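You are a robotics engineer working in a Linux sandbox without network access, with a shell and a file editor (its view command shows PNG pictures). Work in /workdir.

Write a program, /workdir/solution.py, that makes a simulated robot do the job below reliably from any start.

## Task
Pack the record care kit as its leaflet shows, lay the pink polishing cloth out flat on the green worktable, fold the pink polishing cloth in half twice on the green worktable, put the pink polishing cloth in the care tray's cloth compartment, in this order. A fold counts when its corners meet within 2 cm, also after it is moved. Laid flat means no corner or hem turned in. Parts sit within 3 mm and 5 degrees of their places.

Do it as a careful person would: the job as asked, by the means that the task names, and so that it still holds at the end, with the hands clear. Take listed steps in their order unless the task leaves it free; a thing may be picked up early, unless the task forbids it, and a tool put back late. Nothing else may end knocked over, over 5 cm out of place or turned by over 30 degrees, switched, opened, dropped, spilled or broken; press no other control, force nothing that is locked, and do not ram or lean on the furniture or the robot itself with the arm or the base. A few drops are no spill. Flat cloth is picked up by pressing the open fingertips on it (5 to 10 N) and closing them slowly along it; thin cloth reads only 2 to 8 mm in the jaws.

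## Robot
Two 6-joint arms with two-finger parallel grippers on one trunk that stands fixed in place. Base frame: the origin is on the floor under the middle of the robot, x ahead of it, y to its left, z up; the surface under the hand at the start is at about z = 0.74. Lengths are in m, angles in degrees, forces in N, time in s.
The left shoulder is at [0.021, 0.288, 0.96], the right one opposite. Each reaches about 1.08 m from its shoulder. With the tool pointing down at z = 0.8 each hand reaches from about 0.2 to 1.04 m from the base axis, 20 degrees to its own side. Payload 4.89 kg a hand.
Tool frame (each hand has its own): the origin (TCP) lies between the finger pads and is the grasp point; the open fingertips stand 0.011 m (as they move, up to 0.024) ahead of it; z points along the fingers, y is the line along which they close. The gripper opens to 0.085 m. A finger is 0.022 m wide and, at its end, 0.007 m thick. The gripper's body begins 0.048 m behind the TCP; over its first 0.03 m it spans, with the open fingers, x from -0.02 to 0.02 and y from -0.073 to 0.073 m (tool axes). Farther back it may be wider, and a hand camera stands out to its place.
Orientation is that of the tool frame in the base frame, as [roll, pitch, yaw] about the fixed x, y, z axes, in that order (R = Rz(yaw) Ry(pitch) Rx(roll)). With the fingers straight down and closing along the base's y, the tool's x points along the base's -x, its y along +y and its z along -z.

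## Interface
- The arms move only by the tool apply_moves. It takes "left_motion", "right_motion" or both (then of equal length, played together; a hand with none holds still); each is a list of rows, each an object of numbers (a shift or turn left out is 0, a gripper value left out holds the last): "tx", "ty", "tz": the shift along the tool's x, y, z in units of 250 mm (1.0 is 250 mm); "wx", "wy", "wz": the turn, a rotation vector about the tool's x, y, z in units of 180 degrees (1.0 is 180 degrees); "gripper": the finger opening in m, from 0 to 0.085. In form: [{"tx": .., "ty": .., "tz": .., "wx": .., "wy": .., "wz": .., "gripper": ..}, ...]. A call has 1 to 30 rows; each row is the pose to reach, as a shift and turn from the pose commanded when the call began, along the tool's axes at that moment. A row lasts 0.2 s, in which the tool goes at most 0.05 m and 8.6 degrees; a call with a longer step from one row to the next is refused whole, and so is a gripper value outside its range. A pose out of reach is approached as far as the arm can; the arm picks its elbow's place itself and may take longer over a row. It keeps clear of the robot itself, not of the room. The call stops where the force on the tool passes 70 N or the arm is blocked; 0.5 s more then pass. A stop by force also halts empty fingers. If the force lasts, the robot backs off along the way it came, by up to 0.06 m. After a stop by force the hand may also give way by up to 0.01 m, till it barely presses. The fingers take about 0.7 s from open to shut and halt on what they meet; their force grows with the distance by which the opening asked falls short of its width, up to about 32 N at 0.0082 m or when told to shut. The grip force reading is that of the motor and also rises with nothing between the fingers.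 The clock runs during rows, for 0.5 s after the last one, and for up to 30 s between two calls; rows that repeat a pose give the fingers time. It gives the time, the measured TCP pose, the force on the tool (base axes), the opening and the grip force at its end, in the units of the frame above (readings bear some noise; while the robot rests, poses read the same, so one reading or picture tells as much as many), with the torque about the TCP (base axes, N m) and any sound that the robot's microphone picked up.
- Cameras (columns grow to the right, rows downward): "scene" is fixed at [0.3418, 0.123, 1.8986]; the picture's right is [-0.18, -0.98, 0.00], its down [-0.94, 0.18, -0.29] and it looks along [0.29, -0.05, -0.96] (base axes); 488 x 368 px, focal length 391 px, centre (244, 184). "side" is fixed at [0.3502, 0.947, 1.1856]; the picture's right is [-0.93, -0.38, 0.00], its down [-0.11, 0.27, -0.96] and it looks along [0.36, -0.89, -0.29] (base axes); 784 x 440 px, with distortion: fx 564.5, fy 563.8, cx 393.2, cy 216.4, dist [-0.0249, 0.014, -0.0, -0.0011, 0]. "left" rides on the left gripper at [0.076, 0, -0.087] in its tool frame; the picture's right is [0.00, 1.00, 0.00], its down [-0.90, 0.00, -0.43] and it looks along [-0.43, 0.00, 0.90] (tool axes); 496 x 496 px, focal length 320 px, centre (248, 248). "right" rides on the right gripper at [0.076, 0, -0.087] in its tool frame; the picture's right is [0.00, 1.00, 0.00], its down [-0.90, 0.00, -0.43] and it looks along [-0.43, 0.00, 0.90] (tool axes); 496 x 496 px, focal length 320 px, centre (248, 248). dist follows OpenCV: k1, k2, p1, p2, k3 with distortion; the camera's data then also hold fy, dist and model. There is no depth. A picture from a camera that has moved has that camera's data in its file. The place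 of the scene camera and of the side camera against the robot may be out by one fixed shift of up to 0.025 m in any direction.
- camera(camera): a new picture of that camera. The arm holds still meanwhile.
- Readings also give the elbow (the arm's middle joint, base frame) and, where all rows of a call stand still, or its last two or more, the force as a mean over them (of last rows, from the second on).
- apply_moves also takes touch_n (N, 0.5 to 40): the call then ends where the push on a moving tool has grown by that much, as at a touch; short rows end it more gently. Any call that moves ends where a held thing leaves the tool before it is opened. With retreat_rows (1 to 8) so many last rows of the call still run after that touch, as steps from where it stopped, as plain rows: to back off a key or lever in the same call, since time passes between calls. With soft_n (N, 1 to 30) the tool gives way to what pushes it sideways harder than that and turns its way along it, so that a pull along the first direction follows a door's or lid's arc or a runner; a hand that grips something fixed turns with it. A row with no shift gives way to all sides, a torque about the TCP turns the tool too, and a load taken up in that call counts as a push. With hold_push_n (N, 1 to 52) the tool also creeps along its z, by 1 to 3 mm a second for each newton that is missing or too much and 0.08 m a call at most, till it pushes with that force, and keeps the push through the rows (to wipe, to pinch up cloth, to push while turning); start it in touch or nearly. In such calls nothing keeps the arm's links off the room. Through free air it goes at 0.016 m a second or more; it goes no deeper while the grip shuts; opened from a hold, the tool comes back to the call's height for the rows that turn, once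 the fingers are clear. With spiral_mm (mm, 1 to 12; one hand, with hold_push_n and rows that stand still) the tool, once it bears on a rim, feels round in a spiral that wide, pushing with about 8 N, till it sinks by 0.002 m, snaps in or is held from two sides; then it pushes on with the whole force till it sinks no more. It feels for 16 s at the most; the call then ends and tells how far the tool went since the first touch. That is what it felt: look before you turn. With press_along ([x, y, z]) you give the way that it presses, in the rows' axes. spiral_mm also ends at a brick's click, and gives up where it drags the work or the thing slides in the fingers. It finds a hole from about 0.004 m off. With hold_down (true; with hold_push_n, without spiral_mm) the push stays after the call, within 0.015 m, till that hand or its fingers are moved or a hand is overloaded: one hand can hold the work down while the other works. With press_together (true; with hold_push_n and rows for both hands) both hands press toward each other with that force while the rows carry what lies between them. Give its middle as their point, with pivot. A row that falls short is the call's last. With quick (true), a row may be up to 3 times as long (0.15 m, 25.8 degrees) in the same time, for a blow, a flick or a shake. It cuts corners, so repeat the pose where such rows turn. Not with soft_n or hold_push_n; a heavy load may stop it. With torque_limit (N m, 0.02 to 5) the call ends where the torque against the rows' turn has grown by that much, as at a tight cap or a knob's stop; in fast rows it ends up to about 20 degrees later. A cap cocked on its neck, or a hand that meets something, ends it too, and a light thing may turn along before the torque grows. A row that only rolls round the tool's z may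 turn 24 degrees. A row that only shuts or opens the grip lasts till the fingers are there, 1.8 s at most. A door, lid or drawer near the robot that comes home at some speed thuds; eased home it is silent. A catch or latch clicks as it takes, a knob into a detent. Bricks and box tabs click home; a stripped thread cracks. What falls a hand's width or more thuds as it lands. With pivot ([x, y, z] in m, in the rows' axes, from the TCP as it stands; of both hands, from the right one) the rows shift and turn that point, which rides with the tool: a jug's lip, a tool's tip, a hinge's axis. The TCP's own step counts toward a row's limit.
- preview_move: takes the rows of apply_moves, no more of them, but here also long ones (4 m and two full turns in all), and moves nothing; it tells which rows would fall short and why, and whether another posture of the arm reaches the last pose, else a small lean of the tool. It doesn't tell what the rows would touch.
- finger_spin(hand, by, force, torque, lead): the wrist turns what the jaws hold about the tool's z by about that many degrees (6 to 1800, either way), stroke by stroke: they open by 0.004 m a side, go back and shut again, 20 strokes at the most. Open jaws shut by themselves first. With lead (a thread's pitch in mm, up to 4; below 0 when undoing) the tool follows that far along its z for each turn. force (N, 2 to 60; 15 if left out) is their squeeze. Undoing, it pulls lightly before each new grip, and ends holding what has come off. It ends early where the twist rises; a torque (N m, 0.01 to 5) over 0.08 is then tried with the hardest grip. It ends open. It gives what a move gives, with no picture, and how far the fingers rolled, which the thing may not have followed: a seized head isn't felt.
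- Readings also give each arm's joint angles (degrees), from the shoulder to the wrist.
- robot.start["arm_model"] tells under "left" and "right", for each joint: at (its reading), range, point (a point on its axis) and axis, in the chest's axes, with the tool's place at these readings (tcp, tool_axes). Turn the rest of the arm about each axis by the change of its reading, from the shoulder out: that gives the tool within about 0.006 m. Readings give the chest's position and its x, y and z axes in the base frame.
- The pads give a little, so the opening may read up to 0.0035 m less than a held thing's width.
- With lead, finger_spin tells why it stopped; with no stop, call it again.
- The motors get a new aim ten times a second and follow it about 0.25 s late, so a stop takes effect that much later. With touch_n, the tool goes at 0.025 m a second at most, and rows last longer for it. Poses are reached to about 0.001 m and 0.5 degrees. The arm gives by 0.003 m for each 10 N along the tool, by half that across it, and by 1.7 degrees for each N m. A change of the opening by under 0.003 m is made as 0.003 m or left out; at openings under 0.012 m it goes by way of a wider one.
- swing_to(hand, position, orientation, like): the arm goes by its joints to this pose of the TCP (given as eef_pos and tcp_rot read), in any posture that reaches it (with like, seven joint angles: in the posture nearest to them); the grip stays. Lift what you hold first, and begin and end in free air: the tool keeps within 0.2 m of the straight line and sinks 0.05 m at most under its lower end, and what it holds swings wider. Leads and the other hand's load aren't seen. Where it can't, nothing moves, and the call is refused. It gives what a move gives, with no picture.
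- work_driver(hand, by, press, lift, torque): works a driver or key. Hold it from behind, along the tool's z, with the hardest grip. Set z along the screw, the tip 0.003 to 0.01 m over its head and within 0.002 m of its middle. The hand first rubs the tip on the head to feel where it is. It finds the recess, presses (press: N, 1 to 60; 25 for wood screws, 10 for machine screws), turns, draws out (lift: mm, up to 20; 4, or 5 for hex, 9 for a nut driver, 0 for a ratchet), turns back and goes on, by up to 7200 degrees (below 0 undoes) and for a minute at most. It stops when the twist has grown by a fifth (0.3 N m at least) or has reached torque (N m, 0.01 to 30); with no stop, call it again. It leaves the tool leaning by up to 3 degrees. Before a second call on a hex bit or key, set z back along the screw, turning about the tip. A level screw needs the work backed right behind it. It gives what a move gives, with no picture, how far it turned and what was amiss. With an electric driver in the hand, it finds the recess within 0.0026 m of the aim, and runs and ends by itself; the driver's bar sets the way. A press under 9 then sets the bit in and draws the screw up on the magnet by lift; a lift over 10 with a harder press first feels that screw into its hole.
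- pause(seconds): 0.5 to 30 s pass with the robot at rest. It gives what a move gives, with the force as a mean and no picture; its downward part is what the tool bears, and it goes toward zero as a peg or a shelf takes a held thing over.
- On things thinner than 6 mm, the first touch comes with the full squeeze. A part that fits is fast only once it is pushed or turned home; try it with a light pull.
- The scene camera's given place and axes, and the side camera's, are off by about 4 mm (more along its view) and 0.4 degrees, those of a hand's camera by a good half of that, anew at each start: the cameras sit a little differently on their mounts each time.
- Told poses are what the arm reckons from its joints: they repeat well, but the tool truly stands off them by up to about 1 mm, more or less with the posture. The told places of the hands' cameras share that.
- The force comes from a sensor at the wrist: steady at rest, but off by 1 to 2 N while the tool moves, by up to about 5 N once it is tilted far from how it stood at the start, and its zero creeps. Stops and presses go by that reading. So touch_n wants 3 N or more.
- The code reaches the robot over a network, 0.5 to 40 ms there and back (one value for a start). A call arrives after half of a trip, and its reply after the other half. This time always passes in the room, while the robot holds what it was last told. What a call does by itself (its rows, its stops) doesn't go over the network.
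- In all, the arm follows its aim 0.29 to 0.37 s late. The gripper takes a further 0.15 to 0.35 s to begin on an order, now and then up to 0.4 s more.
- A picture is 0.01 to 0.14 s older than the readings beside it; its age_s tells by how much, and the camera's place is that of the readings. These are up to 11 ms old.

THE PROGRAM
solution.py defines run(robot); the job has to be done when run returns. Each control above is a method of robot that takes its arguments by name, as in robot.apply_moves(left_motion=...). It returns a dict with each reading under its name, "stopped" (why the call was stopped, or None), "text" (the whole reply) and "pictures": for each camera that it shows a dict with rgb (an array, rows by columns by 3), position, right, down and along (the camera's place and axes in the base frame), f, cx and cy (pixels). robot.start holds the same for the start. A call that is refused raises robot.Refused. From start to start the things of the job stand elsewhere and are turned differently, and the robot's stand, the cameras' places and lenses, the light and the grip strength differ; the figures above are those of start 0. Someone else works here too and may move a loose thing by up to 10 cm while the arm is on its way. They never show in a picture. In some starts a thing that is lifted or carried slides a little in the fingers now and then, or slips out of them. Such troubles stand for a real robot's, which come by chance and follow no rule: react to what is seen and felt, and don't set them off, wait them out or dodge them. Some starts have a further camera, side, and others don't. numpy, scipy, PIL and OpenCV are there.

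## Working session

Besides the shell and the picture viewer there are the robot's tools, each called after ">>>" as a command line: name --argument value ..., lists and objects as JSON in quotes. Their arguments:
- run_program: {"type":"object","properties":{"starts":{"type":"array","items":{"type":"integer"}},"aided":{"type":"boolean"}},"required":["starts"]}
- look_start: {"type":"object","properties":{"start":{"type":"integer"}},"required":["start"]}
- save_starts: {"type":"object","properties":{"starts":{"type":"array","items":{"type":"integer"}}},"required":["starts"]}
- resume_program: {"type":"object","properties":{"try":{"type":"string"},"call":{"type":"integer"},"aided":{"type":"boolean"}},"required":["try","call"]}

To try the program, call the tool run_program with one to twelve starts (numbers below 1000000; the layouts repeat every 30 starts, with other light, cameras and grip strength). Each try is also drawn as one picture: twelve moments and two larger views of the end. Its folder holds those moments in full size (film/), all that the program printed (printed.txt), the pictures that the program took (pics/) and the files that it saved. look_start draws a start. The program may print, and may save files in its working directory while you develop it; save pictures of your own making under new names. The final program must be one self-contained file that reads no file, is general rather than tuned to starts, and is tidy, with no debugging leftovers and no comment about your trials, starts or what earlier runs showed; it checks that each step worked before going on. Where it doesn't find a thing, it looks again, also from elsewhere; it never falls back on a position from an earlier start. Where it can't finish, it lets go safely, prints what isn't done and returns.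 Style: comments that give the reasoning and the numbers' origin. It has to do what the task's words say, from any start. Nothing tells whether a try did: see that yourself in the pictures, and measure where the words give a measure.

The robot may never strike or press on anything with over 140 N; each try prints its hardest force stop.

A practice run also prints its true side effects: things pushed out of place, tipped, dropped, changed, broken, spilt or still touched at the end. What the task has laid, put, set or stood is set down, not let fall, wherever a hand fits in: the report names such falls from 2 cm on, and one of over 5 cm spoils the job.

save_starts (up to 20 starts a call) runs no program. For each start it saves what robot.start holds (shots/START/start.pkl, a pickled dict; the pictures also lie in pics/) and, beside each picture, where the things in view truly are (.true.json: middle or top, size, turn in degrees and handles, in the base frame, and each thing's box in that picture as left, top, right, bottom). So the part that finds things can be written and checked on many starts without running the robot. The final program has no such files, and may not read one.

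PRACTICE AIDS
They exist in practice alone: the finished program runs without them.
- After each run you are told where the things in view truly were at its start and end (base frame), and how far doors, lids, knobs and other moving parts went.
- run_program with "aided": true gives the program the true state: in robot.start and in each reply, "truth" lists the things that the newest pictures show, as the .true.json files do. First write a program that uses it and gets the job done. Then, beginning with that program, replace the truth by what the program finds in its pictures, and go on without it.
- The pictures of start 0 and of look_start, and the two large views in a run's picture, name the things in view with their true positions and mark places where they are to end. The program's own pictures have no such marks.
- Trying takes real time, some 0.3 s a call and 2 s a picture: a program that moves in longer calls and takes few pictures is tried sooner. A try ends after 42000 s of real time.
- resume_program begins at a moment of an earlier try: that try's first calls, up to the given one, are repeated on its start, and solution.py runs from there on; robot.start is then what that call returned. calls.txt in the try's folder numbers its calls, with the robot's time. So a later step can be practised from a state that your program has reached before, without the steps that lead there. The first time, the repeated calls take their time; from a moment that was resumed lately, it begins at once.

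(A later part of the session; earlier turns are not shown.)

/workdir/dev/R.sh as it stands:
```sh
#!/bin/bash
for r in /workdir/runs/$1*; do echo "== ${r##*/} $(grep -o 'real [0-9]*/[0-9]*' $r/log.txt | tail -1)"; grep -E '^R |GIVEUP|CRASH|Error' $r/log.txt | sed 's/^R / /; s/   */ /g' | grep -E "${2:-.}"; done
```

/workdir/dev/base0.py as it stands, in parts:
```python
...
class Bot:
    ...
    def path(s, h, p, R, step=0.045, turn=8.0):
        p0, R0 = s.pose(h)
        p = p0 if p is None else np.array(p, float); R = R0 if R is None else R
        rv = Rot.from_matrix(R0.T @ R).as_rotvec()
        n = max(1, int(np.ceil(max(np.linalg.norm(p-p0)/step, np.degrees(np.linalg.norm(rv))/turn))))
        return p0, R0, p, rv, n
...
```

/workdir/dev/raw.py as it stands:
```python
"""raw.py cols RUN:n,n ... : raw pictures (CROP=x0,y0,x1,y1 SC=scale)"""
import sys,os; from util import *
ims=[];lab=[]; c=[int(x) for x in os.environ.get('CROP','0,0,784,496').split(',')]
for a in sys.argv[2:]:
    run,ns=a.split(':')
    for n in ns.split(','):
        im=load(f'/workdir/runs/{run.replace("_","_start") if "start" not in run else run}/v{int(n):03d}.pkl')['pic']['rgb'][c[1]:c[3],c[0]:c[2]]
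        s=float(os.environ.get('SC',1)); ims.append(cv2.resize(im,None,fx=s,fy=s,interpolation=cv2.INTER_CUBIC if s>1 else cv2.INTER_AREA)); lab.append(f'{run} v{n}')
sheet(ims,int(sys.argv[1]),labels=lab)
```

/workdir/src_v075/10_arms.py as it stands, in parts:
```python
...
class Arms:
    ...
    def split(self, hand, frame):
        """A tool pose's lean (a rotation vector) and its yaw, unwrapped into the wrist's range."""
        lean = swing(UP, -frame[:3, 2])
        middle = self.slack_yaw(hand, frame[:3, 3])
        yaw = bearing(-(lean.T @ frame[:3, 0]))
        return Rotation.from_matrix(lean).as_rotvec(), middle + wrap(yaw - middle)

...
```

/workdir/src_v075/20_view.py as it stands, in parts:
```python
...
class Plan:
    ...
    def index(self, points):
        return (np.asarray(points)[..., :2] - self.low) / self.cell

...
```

View /tmp/a.png

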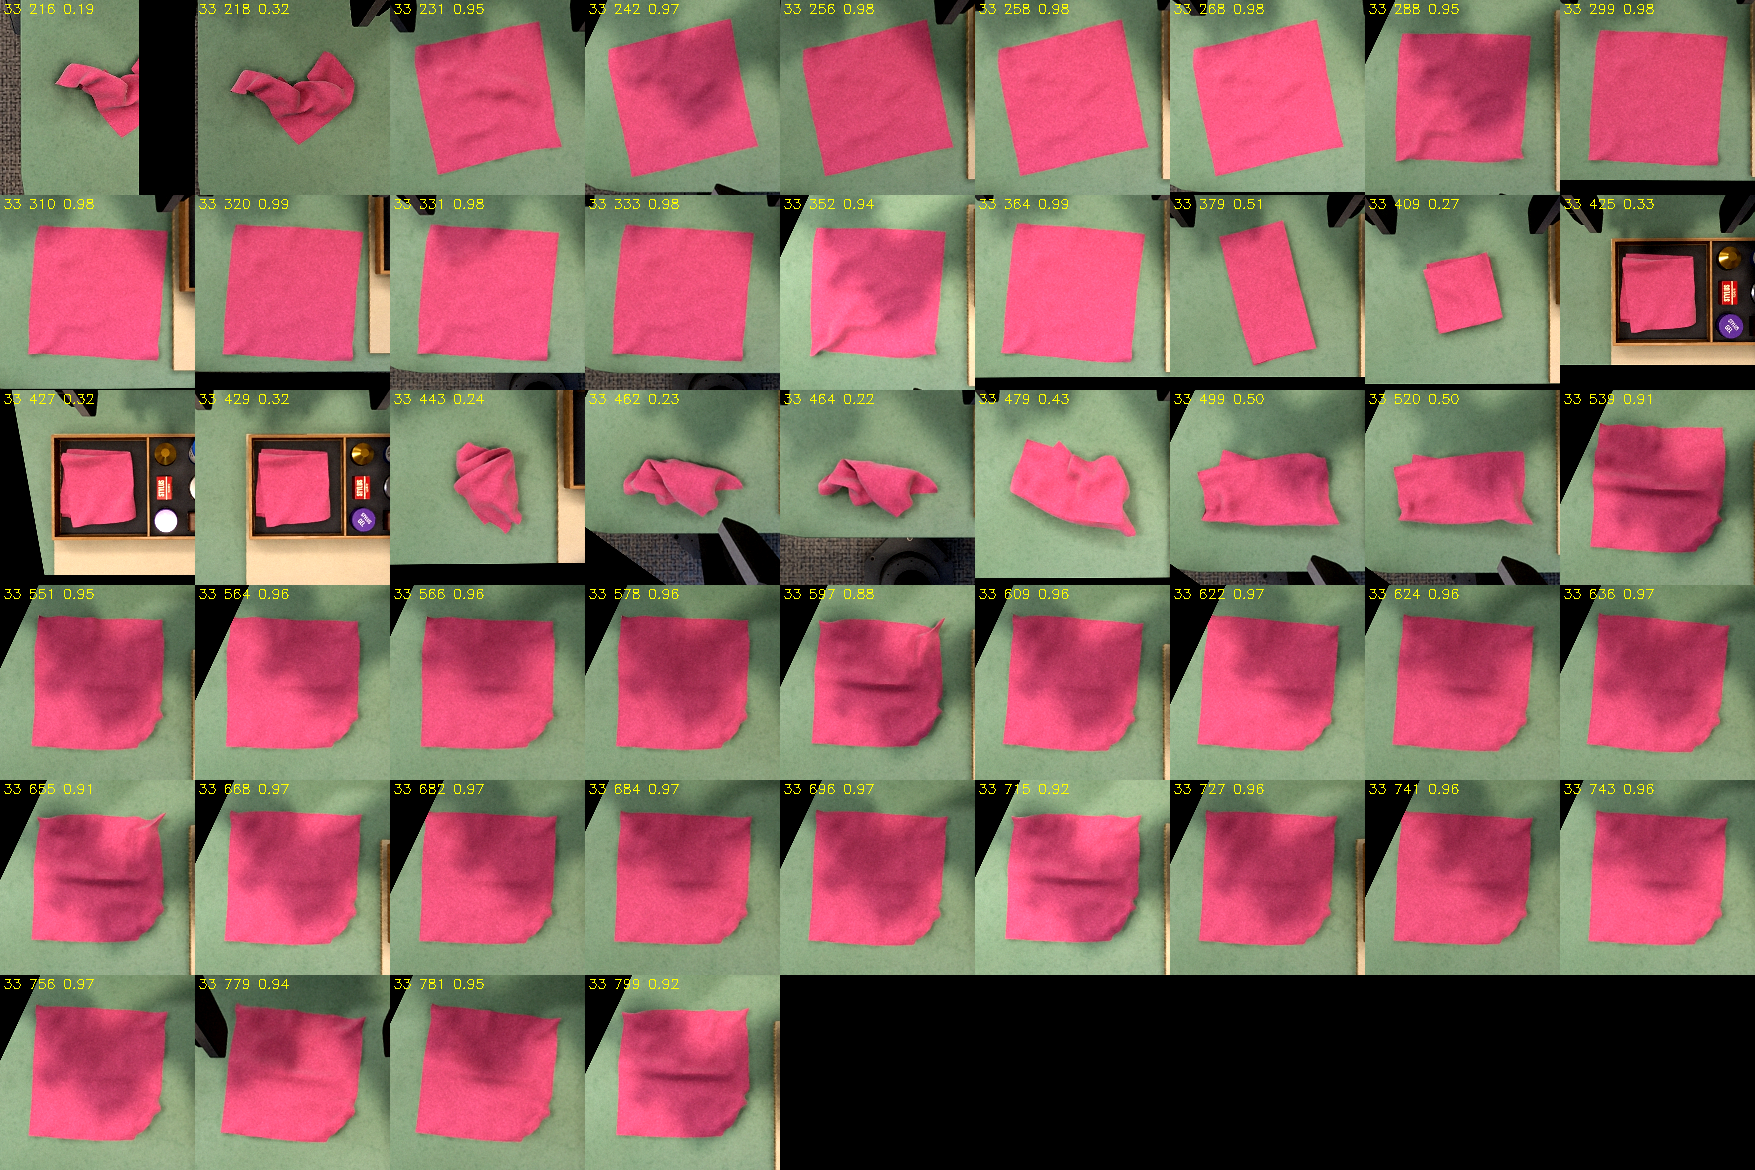

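View /tmp/b.png

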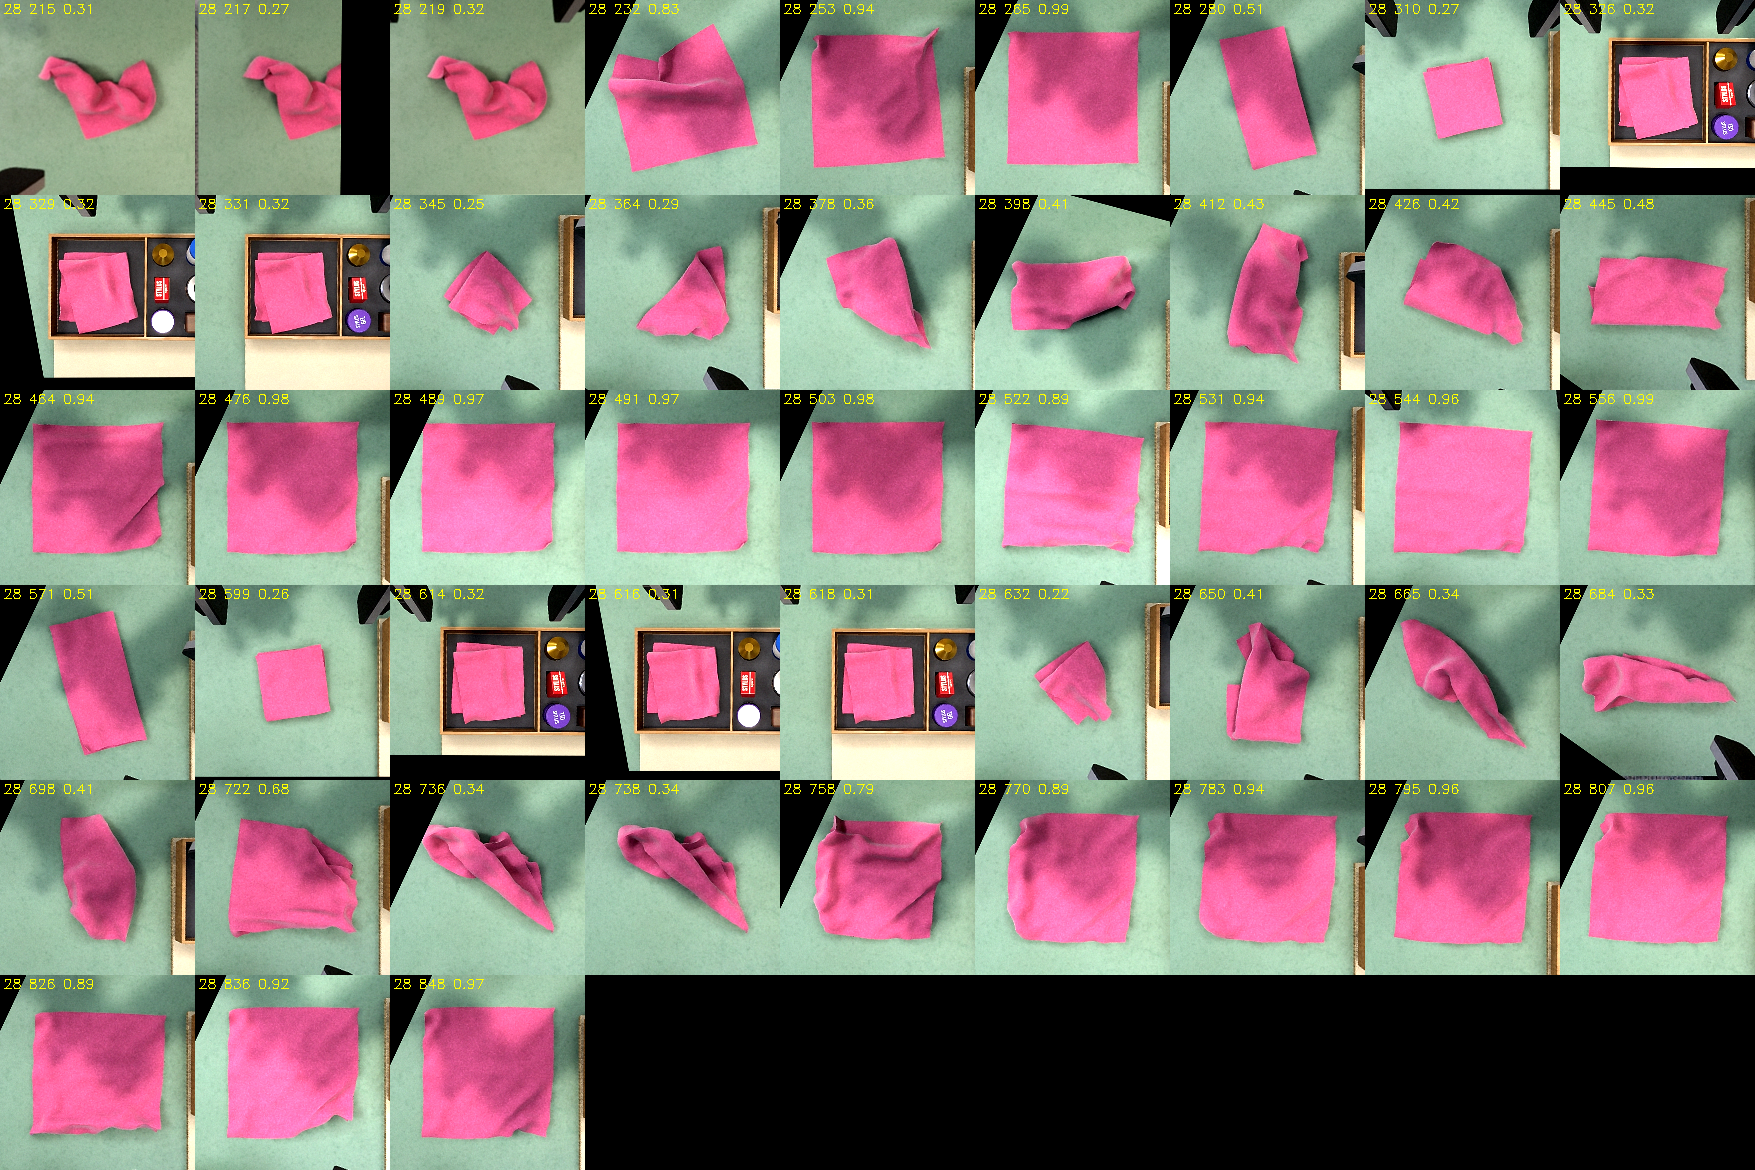

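```bash
cd /workdir && diff <(sed -n '/^# Handling cloth/,/^# The job/p' runs/076_start1028/solution.py) <(sed -n '/^# Handling cloth/,/^        raise GiveUp("the cloth does not lie neatly/p' runs/073_start940/solution.py) | grep '^[<>]' | cut -c1-170 | head -90; for r in 068 069 070 071 072 073; do dev/R.sh $r 'stowgrip|tray ' | grep -v '^==' | paste - - | cut -c1-150; done
```

```text
<                     shifts = [level((gaps[0] - gap) / 2 * np.array(drift),
<                                     firmly * 0.6 * (fingertip(gap) - fingertip(gaps[0])))
<                               for gap in np.pad(np.maximum(gaps, 0.006), (3, 2), "edge")]
<                     tracks[hand] = [shifted(self.arms.aim[hand], shift) for shift in shifts]
>                     tracks[hand] = [shifted(self.arms.aim[hand], level((gaps[0] - gap) / 2 * np.array(drift),
>                                                                        firmly * 0.6 * (fingertip(gap) - fingertip(gaps[0]))))
>                                     for gap in np.pad(np.maximum(gaps, 0.006), (3, 2), "edge")]
<         tracks = {hand: [backed_off(self.arms.aim[hand], fingertip(gap or 0.0) - fingertip(0.0)) for gap in openings]
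<                   for hand in hands}
<         self.arms.play(tracks, {hand: openings for hand in hands}, hold_push_n=4.0)
>         self.arms.play({hand: [backed_off(self.arms.aim[hand], fingertip(gap or 0.0) - fingertip(0.0)) for gap in openings]
>                         for hand in hands}, {hand: openings for hand in hands}, hold_push_n=4.0)
<             heights = {hand: self.tip(hand)[2] - self.ground_at(self.tip(hand)[:2]) for hand in hands}
<             high = {hand: shifted(self.arms.aim[hand], (0.015 - height) * UP)
<                     for hand, height in heights.items() if height > 0.028 and self.holds(hand)}
>             heights = {hand: self.tip(hand)[2] - self.ground_at(self.tip(hand)[:2]) for hand in hands if self.holds(hand)}
>             high = {hand: shifted(self.arms.aim[hand], (0.015 - height) * UP) for hand, height in heights.items() if height > 0.028}
< ASTRIDE, ON_TOP = (0.013, 0.060), (0.028, 0.046)
> ASTRIDE, ON_TOP, FAR_IN = (0.013, 0.060), (0.028, 0.046), (0.042, 0.046)
> BLUNT = 105                         # a point that is blunter than this is a fold, and may have a corner under it
< HEM_APART = CLOTH_SIDE - 0.022      # the fingertips' distance with a hem just straight between them
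> HEM_APART = CLOTH_SIDE - 0.022       # the fingertips' distance with a hem just straight between them
> # The last fingertip places of a pull: how far short of the landing, and how high. What is held far in would
> # be run over by its own tip, so it is carried higher and laid out backward.
> BY_THE_TIP = ((0.03, 0.02), (0.0, 0.006))
> BEHIND_THE_TIP = ((0.09, 0.06), (-0.02, 0.07), (0.0, 0.04), (0.02, 0.015), (0.035, 0.006))
<     """Whether the outline has that share of the cloth's area and sides, like diagonals and four square corners.
>     """Whether the outline has that share of the cloth's area, its sides' length and four square corners.
<     leaves two blunt ones and shortens a diagonal; hems that are rolled toward a corner make it pointed.
>     leaves two blunt ones, and hems that are rolled toward a corner make it pointed.
<     def pinches_for(self, hand, corner, yaw):
<         ways = (ON_TOP, ASTRIDE) if self.stuck and corner.angle > 75 else (ASTRIDE, ON_TOP)
>     def pinches_for(self, hand, corner, yaw, ways=None):
>         ways = ways or ((ON_TOP, ASTRIDE) if self.stuck and corner.angle > 75 else (ASTRIDE, ON_TOP))
<             chances = [corner.chance for corner in cloth.corners() if (corner.tip - cloth.middle) @ out > 0]
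<             return sum(sorted(chances)[-2:])
>             return sum(sorted(corner.chance for corner in cloth.corners() if (corner.tip - cloth.middle) @ out > 0)[-2:])
<     def draw(self, hand, yaw, hang):
>     def draw(self, hand, yaw, hang, marks=BY_THE_TIP):
<                  for back, z in ((0.03, 0.02), (0.0, 0.006))]
>                  for back, z in marks]
>         # A pinch astride a fold would crimp the flap under it for good.
>         ways, marks = ((FAR_IN, ON_TOP, ASTRIDE), BEHIND_THE_TIP) if corner.angle > BLUNT else (None, BY_THE_TIP)
<                 pinches = self.pinches_for(hand, corner, yaw)
>                 pinches = self.pinches_for(hand, corner, yaw, ways)
<                     self.draw(hand, yaw + turn, hang)
>                     self.draw(hand, yaw + turn, hang, marks)
< 
< 
< # ------------------------------------------------------------------------------------------------
< # The job
 stowgrip True 4.4	 tray v53 | al 37 28 26 lat 11 18 12 dz 16 0 -1 top 34 | err 42 spans [142.4 151.8] real 1085
 stowgrip True 4.8	 tray v36 | al 3 -2 -5 lat -1 -4 -11 dz -1 -3 -4 top 32 | err 13 spans [136.3 136.7] real 702
 stowgrip True 4.8	 tray v38 | al 1 -2 -5 lat 2 -1 -8 dz -6 -9 -10 top 32 | err 14 spans [135.2 136.8] real 764
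 stowgrip True 4.4	 tray v70 | al 3 10 -6 lat 4 -9 -3 dz -13 -21 -17 top 39 | err 25 spans [135.3 137.2] real 1739
 stowgrip True 4.4	 tray v40 | al -1 -2 -8 lat -4 0 2 dz -9 -10 -12 top 32 | err 14 spans [136.9 137.2] real 851
 stowgrip True 3.6	 tray v37 | al 5 4 2 lat 4 1 -8 dz 0 -3 -4 top 31 | err 13 spans [136.3 138.4] real 753
 stowgrip True 4.3	 tray v48 | al -1 -1 -15 lat 9 -4 1 dz 2 -16 -12 top 35 | err 22 spans [139.6 140.1] real 1060
 stowgrip True 4.1	 tray v37 | al 5 1 -2 lat 2 -1 -8 dz -2 -5 -5 top 32 | err 12 spans [136.4 137.7] real 739
 stowgrip True 3.6	 tray v45 | al 2 2 -8 lat 30 30 19 dz 3 -6 -6 top 37 | err 30 spans [137. 140.5] real 1110
 stowgrip True 4.2	 tray v37 | al 4 2 -1 lat 1 -3 -11 dz -1 -3 -3 top 35 | err 13 spans [136.7 137. ] real 711
 stowgrip True 3.7	 tray v36 | al -1 -1 -11 lat -4 3 7 dz -2 -3 -4 top 31 | err 15 spans [138. 138.7] real 759
 stowgrip True 4.7	 tray v37 | al 0 -1 -3 lat 1 -2 -8 dz -1 -3 -4 top 32 | err 10 spans [135. 136.1] real 716
 stowgrip True 4.3	 tray v37 | al 3 3 1 lat 0 -3 -9 dz 0 -2 -3 top 34 | err 10 spans [135.7 136.5] real 744
 stowgrip True 4.6	 tray v37 | al -3 -1 -8 lat 6 4 -2 dz -2 -4 -4 top 29 | err 10 spans [134.8 137.3] real 744
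 stowgrip True 4.1	 tray v39 | al 1 2 0 lat 3 3 -2 dz -7 -9 -11 top 30 | err 11 spans [136.5 136.8] real 818
 stowgrip True 4.3	 tray v38 | al 1 -1 -3 lat -0 -3 -7 dz -2 -3 -10 top 31 | err 12 spans [134.7 136.6] real 676
 stowgrip True 4.0	 tray v37 | al 3 1 -2 lat 0 -3 -9 dz -1 -3 -4 top 34 | err 11 spans [136.2 137.8] real 669
 stowgrip True 4.1	 tray v39 | al 3 0 -3 lat 3 0 -7 dz -1 -3 -3 top 29 | err 12 spans [137.3 138.3] real 753
 stowgrip True 4.7	 tray v39 | al 2 -0 -2 lat 1 -2 -9 dz -1 -2 -3 top 32 | err 10 spans [135.2 135.8] real 757
 stowgrip True 4.2	 tray v38 | al 3 4 1 lat 1 -2 -8 dz -2 -4 -5 top 32 | err 10 spans [135.6 137.1] real 756
 stowgrip True 2.8	 tray v45 | al 1 6 3 lat 5 3 -3 dz -2 -5 -6 top 29 | err 9 spans [134.2 136.6] real 994
 stowgrip True 4.4	 tray v44 | al 2 3 6 lat 6 7 2 dz 0 -3 -6 top 33 | err 9 spans [137.4 138.7] real 1062
 stowgrip True 4.1	 tray v43 | al 1 7 4 lat 3 4 -2 dz -1 -10 -11 top 33 | err 13 spans [136.4 136.8] real 929
 stowgrip True 4.7	 tray v40 | al -1 8 0 lat 5 3 -2 dz -2 -2 -6 top 32 | err 10 spans [135.3 137.9] real 921
 stowgrip True 4.6	 tray v36 | al 6 6 2 lat 0 -1 -6 dz -1 -8 -8 top 33 | err 10 spans [137.7 138.8] real 771
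 stowgrip True 4.3	 tray v37 | al 2 -2 -2 lat -0 -4 -11 dz -3 -4 -6 top 32 | err 13 spans [136.7 136.9] real 787
```

```bash
cd /workdir/dev && for s in 1021 1022 1023 1024 1025 1026 1027 1031 1032; do python cv.py 9 076_$s:200-999 | awk '$5<0.335 && $3=="r"' | cut -c1-90; done; ls /workdir/runs/076_start1029/film; sed -n '295,325p' /workdir/runs/076_start1029/calls.txt
```

```text
1021 282 r share 0.263 spans [135. 136.] sides [128. 130. 127. 129.] diag 4 sq 1111   
1021 299 r share 0.324 spans [155. 167.] sides [130. 136. 154. 133.] diag 8 sq 1111   
1021 301 r share 0.315 spans [153. 164.] sides [125. 135. 148. 129.] diag 7 sq 1010   
1021 303 r share 0.315 spans [153. 163.] sides [128. 134. 151. 128.] diag 6 sq 1111   
1021 318 r share 0.243 spans [132. 138.] sides [130. 118. 124. 115.] diag 5 sq 1111   
1021 337 r share 0.187 spans [121. 148.] sides [115. 118. 103. 105.] diag 11 sq 0110   
1021 351 r share 0.204 spans [126. 140.] sides [123.  97. 109. 131.] diag 14 sq 1111   
1021 368 r share 0.172 spans [117. 133.] sides [118. 117.  66. 108.] diag 11 sq 0011   cut
1021 384 r share 0.174 spans [132. 145.] sides [123. 107.  67. 121.] diag 48 sq 1100   
1021 398 r share 0.252 spans [156. 179.] sides [128. 120.  83. 169.] diag 58 sq 1000   
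1021 567 r share 0.257 spans [131. 135.] sides [123. 133. 129. 130.] diag 6 sq 1111   
1021 582 r share 0.300 spans [143. 149.] sides [137. 149. 131. 135.] diag 2 sq 1011   
1021 585 r share 0.300 spans [141. 151.] sides [136. 150. 131. 138.] diag 1 sq 1111   
1021 587 r share 0.104 spans [ 63. 143.] sides [ 62. 141.  36. 133.] diag 9 sq 1001   cut
1022 312 r share 0.268 spans [133. 135.] sides [132. 130. 130. 131.] diag 3 sq 1111   
1022 329 r share 0.305 spans [144. 144.] sides [139. 143. 140. 142.] diag 1 sq 1111   
1022 331 r share 0.294 spans [141. 143.] sides [134. 141. 136. 140.] diag 3 sq 1111   
1022 333 r share 0.071 spans [ 48. 146.] sides [ 41. 145.  22. 143.] diag 6 sq 1000   cut
1023 313 r share 0.270 spans [133. 136.] sides [131. 133. 130. 133.] diag 0 sq 1111   
1023 329 r share 0.309 spans [145. 145.] sides [143. 140. 144. 141.] diag 1 sq 1111   
1023 331 r share 0.298 spans [143. 143.] sides [142. 139. 141. 137.] diag 3 sq 1111   
1023 333 r share 0.067 spans [ 47. 147.] sides [ 42. 146.  17. 144.] diag 6 sq 1000   cut
1024 349 r share 0.277 spans [138. 139.] sides [133. 134. 131. 135.] diag 3 sq 1111   
1024 365 r share 0.322 spans [149. 149.] sides [141. 149. 139. 144.] diag 3 sq 1111   
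1024 367 r share 0.311 spans [146. 150.] sides [144. 143. 138. 141.] diag 5 sq 1111   
1024 369 r share 0.063 spans [ 39. 149.] sides [ 39. 149.  19. 142.] diag 2 sq 1000   cut
1025 422 r share 0.265 spans [134. 134.] sides [128. 132. 130. 130.] diag 4 sq 1111   
1025 438 r share 0.304 spans [144. 147.] sides [138. 140. 141. 140.] diag 6 sq 1111   
1025 440 r share 0.294 spans [144. 145.] sides [138. 135. 139. 138.] diag 8 sq 1111   
1025 442 r share 0.079 spans [ 48. 146.] sides [ 46. 143.  26. 139.] diag 4 sq 1000   cut
1026 335 r share 0.277 spans [138. 139.] sides [127. 136. 129. 134.] diag 1 sq 1111   
1026 351 r share 0.312 spans [147. 151.] sides [136. 150. 135. 139.] diag 0 sq 1111   
1026 354 r share 0.304 spans [145. 149.] sides [140. 146. 133. 132.] diag 2 sq 1111   
1026 356 r share 0.082 spans [ 54. 147.] sides [ 49. 147.  22. 137.] diag 8 sq 1000   cut
1027 301 r share 0.271 spans [135. 136.] sides [132. 133. 131. 133.] diag 3 sq 1111   
1027 317 r share 0.310 spans [146. 146.] sides [141. 144. 139. 145.] diag 3 sq 1111   
1027 319 r share 0.302 spans [145. 146.] sides [137. 142. 138. 143.] diag 4 sq 1111   
1027 321 r share 0.073 spans [ 45. 148.] sides [ 41. 146.  19. 146.] diag 5 sq 1000   cut
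1031 225 r share 0.328 spans [199. 202.] sides [183. 199. 152.  93.] diag 47 sq 1110   
1031 337 r share 0.257 spans [131. 133.] sides [125. 132. 127. 128.] diag 1 sq 1111   
1031 353 r share 0.290 spans [141. 146.] sides [132. 146. 131. 133.] diag 1 sq 1111   
1031 355 r share 0.282 spans [140. 143.] sides [136. 142. 130. 125.] diag 3 sq 1111   
1031 357 r share 0.091 spans [ 65. 145.] sides [ 56. 143.  29. 133.] diag 12 sq 1001   cut
1032 478 r share 0.261 spans [132. 134.] sides [122. 134. 126. 129.] diag 1 sq 1111   
1032 495 r share 0.314 spans [147. 161.] sides [140. 145. 133. 127.] diag 0 sq 0111   
1032 497 r share 0.308 spans [149. 159.] sides [159. 120. 133. 125.] diag 4 sq 0111   
1032 499 r share 0.308 spans [145. 160.] sides [137. 142. 131. 127.] diag 2 sq 0111   
1032 506 r share 0.309 spans [145. 159.] sides [136. 142. 130. 126.] diag 2 sq 0011   
1032 513 r share 0.309 spans [146. 159.] sides [137. 143. 130. 126.] diag 3 sq 0011   
1032 521 r share 0.308 spans [145. 160.] sides [137. 142. 130. 126.] diag 3 sq 0011   
1032 528 r share 0.308 spans [145. 159.] sides [136. 141. 130. 127.] diag 3 sq 0011   
1032 535 r share 0.308 spans [145. 159.] sides [137. 142. 130. 127.] diag 2 sq 0011   
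1032 543 r share 0.308 spans [145. 160.] sides [136. 142. 131. 126.] diag 2 sq 0011   
1032 550 r share 0.308 spans [145. 159.] sides [137. 142. 130. 126.] diag 3 sq 0011   
1032 557 r share 0.308 spans [145. 160.] sides [137. 142. 130. 126.] diag 3 sq 0011   
1032 564 r share 0.308 spans [145. 159.] sides [137. 143. 130. 126.] diag 2 sq 0011   
1032 572 r share 0.308 spans [146. 160.] sides [137. 141. 130. 126.] diag 3 sq 0011   
1032 579 r share 0.308 spans [145. 160.] sides [138. 142. 129. 126.] diag 3 sq 0011   
1032 586 r share 0.309 spans [146. 160.] sides [138. 142. 129. 127.] diag 3 sq 0011   
1032 593 r share 0.308 spans [145. 159.] sides [136. 142. 131. 125.] diag 3 sq 0011   
1032 601 r share 0.309 spans [145. 160.] sides [137. 142. 130. 126.] diag 3 sq 0011   
1032 608 r share 0.309 spans [146. 160.] sides [138. 141. 130. 126.] diag 3 sq 0011   
1032 615 r share 0.308 spans [146. 160.] sides [136. 142. 130. 127.] diag 3 sq 0011   
1032 622 r share 0.308 spans [145. 159.] sides [136. 142. 130. 125.] diag 3 sq 0111   
1032 630 r share 0.308 spans [145. 159.] sides [136. 142. 130. 126.] diag 2 sq 0011   
1032 637 r share 0.309 spans [146. 159.] sides [137. 142. 130. 126.] diag 2 sq 0011   
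00_0s.png
01_36s.png
02_96s.png
03_141s.png
04_200s.png
05_310s.png
06_429s.png
07_676s.png
08_794s.png
09_929s.png
10_1145s.png
11_1324s.png
295 465.1 s camera
296 467.4 s apply_moves
297 468.7 s apply_moves
298 470.3 s apply_moves
299 471.8 s apply_moves
300 476.1 s apply_moves
301 477.3 s apply_moves
302 478.8 s apply_moves
303 481.4 s apply_moves
304 482.6 s apply_moves
305 483.7 s apply_moves
306 486.5 s apply_moves
307 489.2 s apply_moves
308 490.2 s apply_moves
309 491.5 s apply_moves
310 492.6 s apply_moves
311 494.8 s apply_moves
312 497.5 s apply_moves
313 497.6 s camera
314 499.9 s apply_moves
315 502.5 s apply_moves
316 504.0 s apply_moves
317 505.6 s apply_moves
318 510.4 s apply_moves
319 511.5 s apply_moves
320 517.7 s apply_moves
321 519.0 s apply_moves
322 520.1 s apply_moves
323 521.3 s apply_moves
324 523.8 s apply_moves
325 526.4 s apply_moves
```

```bash
cd /workdir/dev && cat > sq.py <<'EOF'
import sys, glob, os
for a in sys.argv[1:]:
    s, n = a.split(':'); run = '/workdir/runs/076_start' + s
    ps = sorted(int(os.path.basename(f)[:3]) for f in glob.glob(run + '/pics/*.json')); ps = [p for p in ps if p]
    L = [l.split() for l in open(run + '/calls.txt')]; cams = [i for i, l in enumerate(L) if l[3] == 'camera']
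    k = ps.index(int(n)); i, j = cams[k], cams[k + 2]
    print(s, 'call', L[i][0], 't', L[i][1], ' '.join('C' if L[m][3] == 'camera' else '%.1f' % (float(L[m][1]) - float(L[m - 1][1])) for m in range(i + 1, j + 1)))
EOF
echo bad; python sq.py 1021:282 1028:310 1028:599 1029:301 1033:409 1032:478; echo marginal; python sq.py 1021:567 1026:335 1031:337; echo good; python sq.py 1022:312 1023:313 1024:349 1025:422 1027:301
N=260 SPAN=.2 python cv.py 6 076_1021:282,299 076_1028:310,326 076_1028:599,614 076_1029:301,318 076_1033:409,425 076_1032:478,495 076_1021:567,582 076_1026:335,351 076_1031:337,353 076_1022:312,329 076_1024:349,365 076_1027:301,317 > /dev/null; grep -A22 'R quarter' /workdir/runs/073_start943/log.txt | cut -c1-230
```

```text
bad
1021 call 246 t 346.6 2.2 C 2.4 1.5 1.4 3.6 1.1 6.6 2.7 2.2 0.8 1.1 1.0 1.9 C
1028 call 272 t 447.4 2.2 C 2.2 1.5 1.5 3.5 1.1 6.2 2.7 2.1 0.9 1.3 1.0 2.0 C
1028 call 546 t 1006.5 2.3 C 2.1 1.5 1.5 3.6 1.1 6.1 2.7 2.1 0.8 1.3 1.1 2.0 C
1029 call 263 t 401.9 2.2 C 2.3 1.5 1.5 3.8 1.8 6.4 2.7 2.6 1.0 1.3 1.1 2.1 C
1033 call 366 t 547.2 2.1 C 2.1 1.5 1.5 3.6 1.3 6.5 2.6 3.0 0.9 1.1 1.0 2.0 C
1032 call 429 t 655.5 2.3 C 3.0 1.4 2.3 3.6 1.0 6.6 6.4 2.6 2.0 0.8 1.0 1.0 1.8 C
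marginal
1021 call 514 t 857.4 2.0 C 2.4 1.4 1.4 3.7 1.0 6.6 2.6 2.9 0.9 1.2 1.0 1.9 C
1026 call 297 t 437.1 2.1 C 2.1 1.4 1.4 3.5 1.0 5.0 2.7 2.4 0.8 1.3 1.0 1.8 C
1031 call 296 t 450.6 2.1 C 2.3 1.6 1.5 3.7 1.1 6.4 2.7 2.1 0.9 1.4 1.1 2.0 C
good
1022 call 273 t 399.7 2.3 C 2.4 1.5 1.5 3.7 1.1 6.6 2.7 2.3 0.9 1.3 1.0 2.0 C
1023 call 273 t 394.8 2.3 C 2.3 1.4 1.5 3.6 1.1 6.5 2.6 2.1 0.9 1.0 1.1 1.9 C
1024 call 307 t 457.6 2.3 C 2.2 1.4 1.4 3.6 1.0 6.3 2.6 2.0 0.8 1.0 1.1 1.3 C
1025 call 376 t 573.8 2.4 C 2.2 1.5 1.5 3.6 1.1 6.3 2.7 2.5 0.9 1.1 1.1 2.0 C
1027 call 262 t 385.1 2.4 C 2.4 1.5 1.4 4.3 1.1 6.6 2.7 2.0 0.9 1.0 1.0 1.9 C
R quarter True v32 | al    2    1  -10 lat   -7   -5    0 dz   -1   -6   -7 top 21 | err 16 spans [131.9 134.3] real 650
> put_away 0
 [144] apply 7 {'quick': True} real 2/652 t 230.2  ('r', [0.6725, -0.2516, 0.999], [179.8, -12.1, -180.0], [-0.7, 0.0, 0.5], 0.0851)
 [145] pic v033 right put_away:0
> stow 
 [146] apply 7 {'quick': True} real 2/655 t 232.3  ('r', [0.4925, 0.1202, 0.8641], [175.1, 0.2, 101.1], [0.4, -0.6, 0.0], 0.0395)
 [147] apply 4  real 2/656 t 233.7  ('r', [0.4933, 0.1201, 0.7944], [175.1, 0.1, 101.2], [0.4, -0.3, 0.0], 0.0395)
 [148] apply 4  real 3/660 t 235.1  ('r', [0.4932, 0.1202, 0.7677], [175.1, 0.1, 101.2], [-0.2, -0.6, 0.2], 0.0395)
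 [149] apply 13 {'hold_push_n': 7.0} real 23/683 t 238.5  ('r', [0.5101, 0.1244, 0.7668], [174.6, 0.0, 101.0], [-1.4, -1.4, 7.0], 0.0049)
 [150] apply 2  real 7/689 t 239.6  ('r', [0.5099, 0.1237, 0.7739], [174.9, 0.0, 101.1], [1.0, -0.7, -0.1], 0.0046)
 [151] pic v034 right stow:
CLOTH taken 606,210,7 609,204,6 606,204,1 594,208,1 open 0.25 top 28 d 7 6 13 14 x 8 16
  PINCH r 512,124 g40 lean5 -> 4.6;
< take  -> True
R stowgrip True 4.6
 [152] apply 29  real 36/727 t 246.0  ('r', [0.6273, -0.0294, 0.8242], [-180.0, 0.0, -180.0], [-0.3, -0.5, -0.1], 0.0042)
 [153] apply 10  real 17/744 t 248.6  ('r', [0.6272, -0.1726, 0.7851], [179.8, 0.1, 180.0], [-0.6, 0.9, 2.5], 0.0046)
 [154] apply 5  real 14/757 t 250.8  ('r', [0.6272, -0.1834, 0.784], [179.7, 0.0, -179.9], [-0.5, 2.9, -0.7], 0.03)
 [155] pic v035 scene stow:
CLOTH letgo 562,-57,24 567,-56,22 567,-59,17 564,-64,16 open 0.27 top 35 d 5 6 6 11 x 9 10
 [156] apply 1  real 5/763 t 251.7  ('r', [0.6273, -0.1835, 0.784], [179.7, 0.0, -179.9], [-0.7, 2.6, -0.8], 0.03)
 [157] apply 2  real 4/768 t 252.7  ('r', [0.627, -0.1848, 0.8339], [179.8, 0.0, 180.0], [0.3, -0.4, -0.5], 0.0304)
< stow  -> None
```

View /tmp/m.png

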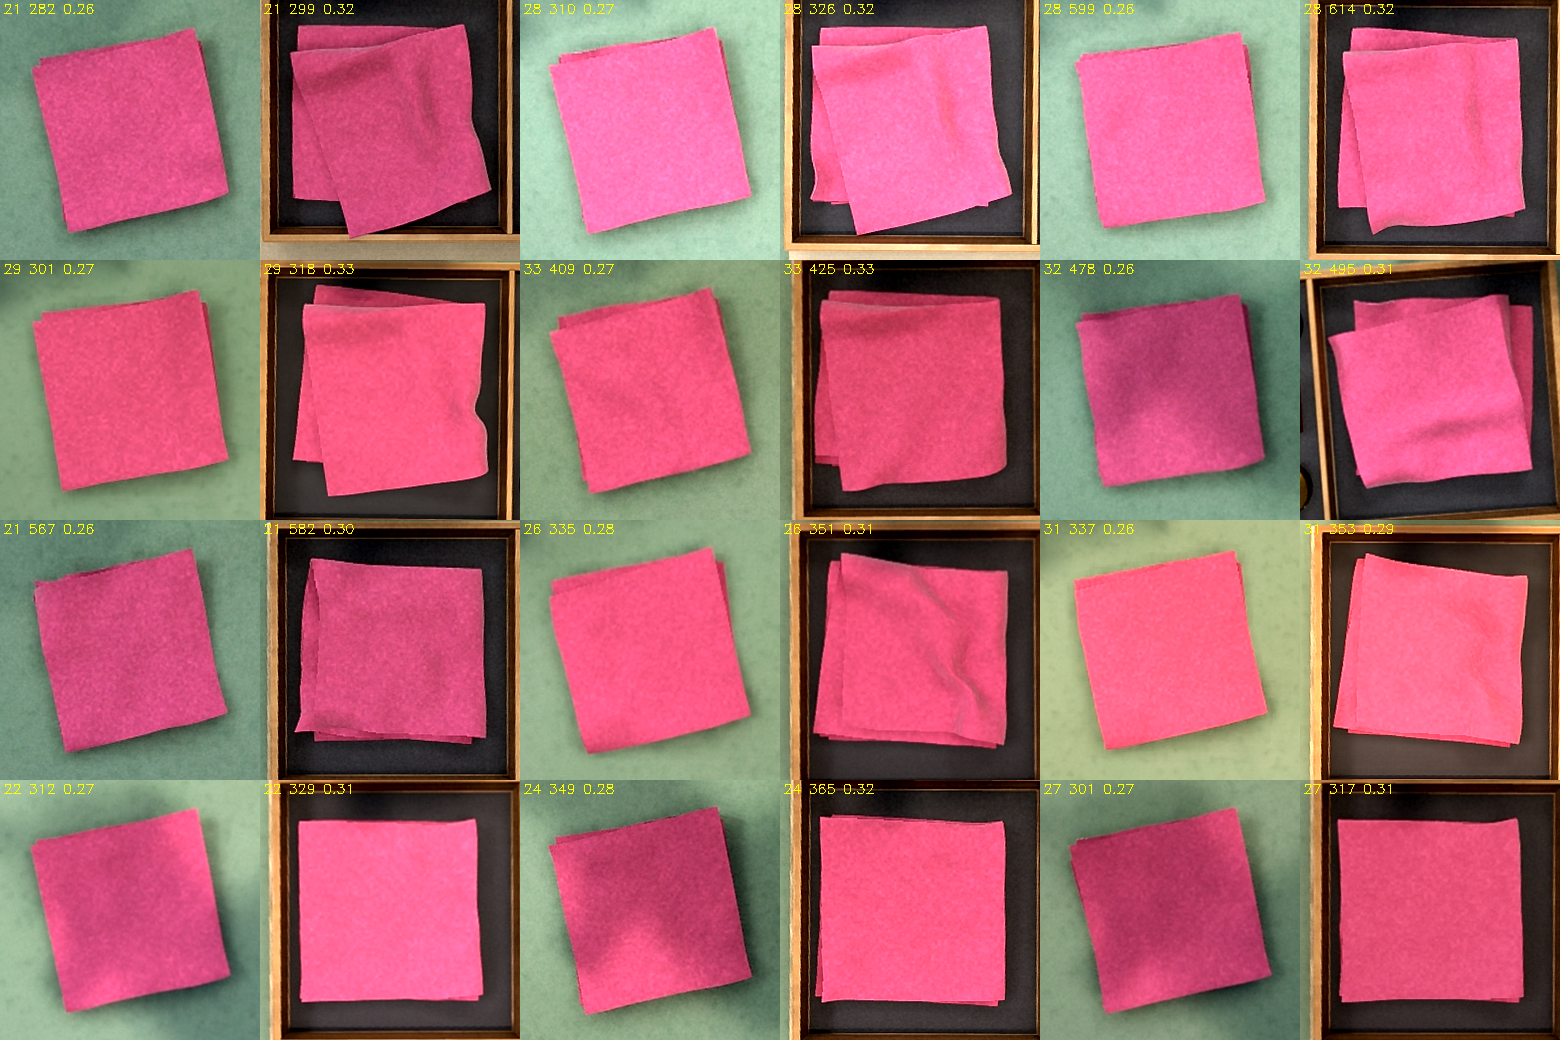

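```bash
cd /workdir && for r in 075_start862 075_start875 075_start886 075_start892 075_start898 073_start887 073_start922 073_start932 073_start940 073_start943 073_start954; do echo $r; grep -A9 '^> stow' runs/$r/log.txt | grep -E "hold_push|CLOTH taken|pic v|apply 2 " | cut -c1-200 | sed 's/real [0-9/]* t [0-9.]*//'; done; cd dev; L=""; for r in 075_start862 075_start875 075_start886 075_start892 075_start898 073_start887 073_start922 073_start932 073_start940 073_start943 073_start954; do n=$(grep -A9 '^> stow' ../runs/$r/log.txt | grep -o 'pic v[0-9]*' | head -1 | cut -c6-); L="$L $r:$n"; done; CROP=130,70,370,290 SC=1.6 python raw.py 4 $L
```

```text
075_start862
 [145] apply 13 {'hold_push_n': 7.0}   ('r', [0.4841, 0.1723, 0.7672], [174.8, 0.0, 101.0], [-0.1, 2.2, 7.4], 0.0032)
 [146] apply 2    ('r', [0.4835, 0.1714, 0.7733], [174.9, 0.3, 100.9], [0.8, 0.5, 0.4], 0.0032)
 [147] pic v034 right stow:
CLOTH taken 583,242,1 567,235,12 588,241,19 584,235,2 open 0.24 top 40 d 21 23 18 7 x 19 20
075_start875
 [176] apply 13 {'hold_push_n': 7.0}   ('r', [0.4813, 0.2253, 0.7707], [175.0, -0.2, 100.8], [-2.9, -1.6, 7.9], 0.0056)
 [177] apply 2    ('r', [0.4809, 0.2246, 0.7776], [175.2, -0.2, 100.8], [0.4, 0.6, 1.6], 0.0025)
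 [178] pic v037 right stow:
CLOTH taken 531,336,7 573,326,5 572,328,4 554,327,1 open 0.26 top 35 d 43 2 18 25 x 42 19
075_start886
 [247] apply 13 {'hold_push_n': 7.0}   ('r', [0.5207, 0.1729, 0.7685], [174.8, 0.1, 109.1], [-1.1, 0.7, 6.1], 0.0072)
 [248] apply 2    ('r', [0.5203, 0.1724, 0.775], [175.0, 0.2, 109.1], [0.5, 1.0, 0.6], 0.004)
 [249] pic v047 right stow:
CLOTH taken 613,265,3 604,244,9 631,258,13 633,254,2 open 0.26 top 40 d 24 31 12 23 x 22 31
075_start892
 [197] apply 13 {'hold_push_n': 7.0}   ('r', [0.4821, 0.174, 0.7704], [174.6, -0.5, 102.3], [-1.6, 0.5, 8.7], 0.006)
 [198] apply 2    ('r', [0.4817, 0.1726, 0.777], [174.8, -0.4, 102.3], [0.1, 0.3, 0.8], 0.0032)
 [199] pic v043 right stow:
CLOTH taken 580,251,2 567,239,8 588,252,6 590,245,1 open 0.25 top 41 d 19 25 9 12 x 9 25
075_start898
 [147] apply 13 {'hold_push_n': 7.0}   ('r', [0.4799, 0.227, 0.7705], [175.0, -0.2, 101.8], [-0.7, -0.2, 6.1], 0.0028)
 [148] apply 2    ('r', [0.4795, 0.2276, 0.7766], [175.1, -0.1, 101.8], [0.4, -0.8, 0.7], 0.0028)
 [149] pic v035 right stow:
CLOTH taken 532,333,1 577,316,6 576,319,1 564,320,1 open 0.26 top 47 d 48 6 12 35 x 46 14
073_start887
 [212] apply 13 {'hold_push_n': 7.0}   ('r', [0.5113, 0.124, 0.7732], [174.8, 0.0, 102.7], [-2.0, 1.0, 7.8], 0.0028)
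 [213] apply 2    ('r', [0.511, 0.1235, 0.7798], [174.9, 0.3, 102.7], [-0.3, -0.3, -0.3], 0.0028)
 [214] pic v043 right stow:
CLOTH taken 603,206,1 600,215,8 611,213,5 612,206,1 open 0.26 top 27 d 12 12 8 9 x 11 17
073_start922
 [223] apply 13 {'hold_push_n': 7.0}   ('r', [0.5122, 0.178, 0.7683], [174.8, -0.2, 100.9], [-1.9, -0.6, 6.6], 0.0071)
 [224] apply 2    ('r', [0.5122, 0.1779, 0.7753], [174.9, -0.2, 100.9], [1.0, -0.6, 1.5], 0.0044)
 [225] pic v042 right stow:
CLOTH taken 590,264,20 596,266,20 601,266,18 579,258,10 open 0.24 top 32 d 6 5 25 16 x 11 21
073_start932
 [187] apply 13 {'hold_push_n': 7.0}   ('r', [0.5452, 0.2197, 0.7666], [174.6, -0.3, 102.2], [-1.9, 0.1, 7.2], 0.0043)
 [188] apply 2    ('r', [0.5451, 0.2196, 0.773], [174.8, -0.2, 102.1], [0.3, 0.1, -0.1], 0.0041)
 [189] pic v041 right stow:
CLOTH taken 638,310,9 642,302,1 633,301,1 631,310,9 open 0.25 top 30 d 12 9 12 7 x 13 16
073_start940
 [167] apply 13 {'hold_push_n': 7.0}   ('r', [0.5105, 0.1268, 0.7669], [174.8, 0.1, 102.1], [-2.2, -0.1, 5.9], 0.005)
 [168] apply 2    ('r', [0.5113, 0.1267, 0.7746], [175.0, 0.2, 102.1], [-0.3, 0.4, 0.5], 0.0047)
 [169] pic v038 right stow:
CLOTH taken 597,211,1 608,205,4 606,216,4 601,214,5 open 0.25 top 30 d 13 11 5 6 x 11 11
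073_start943
 [149] apply 13 {'hold_push_n': 7.0}   ('r', [0.5101, 0.1244, 0.7668], [174.6, 0.0, 101.0], [-1.4, -1.4, 7.0], 0.0049)
 [150] apply 2    ('r', [0.5099, 0.1237, 0.7739], [174.9, 0.0, 101.1], [1.0, -0.7, -0.1], 0.0046)
 [151] pic v034 right stow:
CLOTH taken 606,210,7 609,204,6 606,204,1 594,208,1 open 0.25 top 28 d 7 6 13 14 x 8 16
073_start954
 [151] apply 13 {'hold_push_n': 7.0}   ('r', [0.5118, 0.1291, 0.7663], [174.7, 0.0, 100.1], [-2.0, -0.8, 6.2], 0.0053)
 [152] apply 2    ('r', [0.5117, 0.1288, 0.7725], [174.9, 0.1, 100.1], [-0.3, 0.4, -0.1], 0.0043)
 [153] pic v035 right stow:
CLOTH taken 608,213,17 612,209,12 609,212,11 588,202,8 open 0.24 top 28 d 8 4 23 25 x 6 25
```

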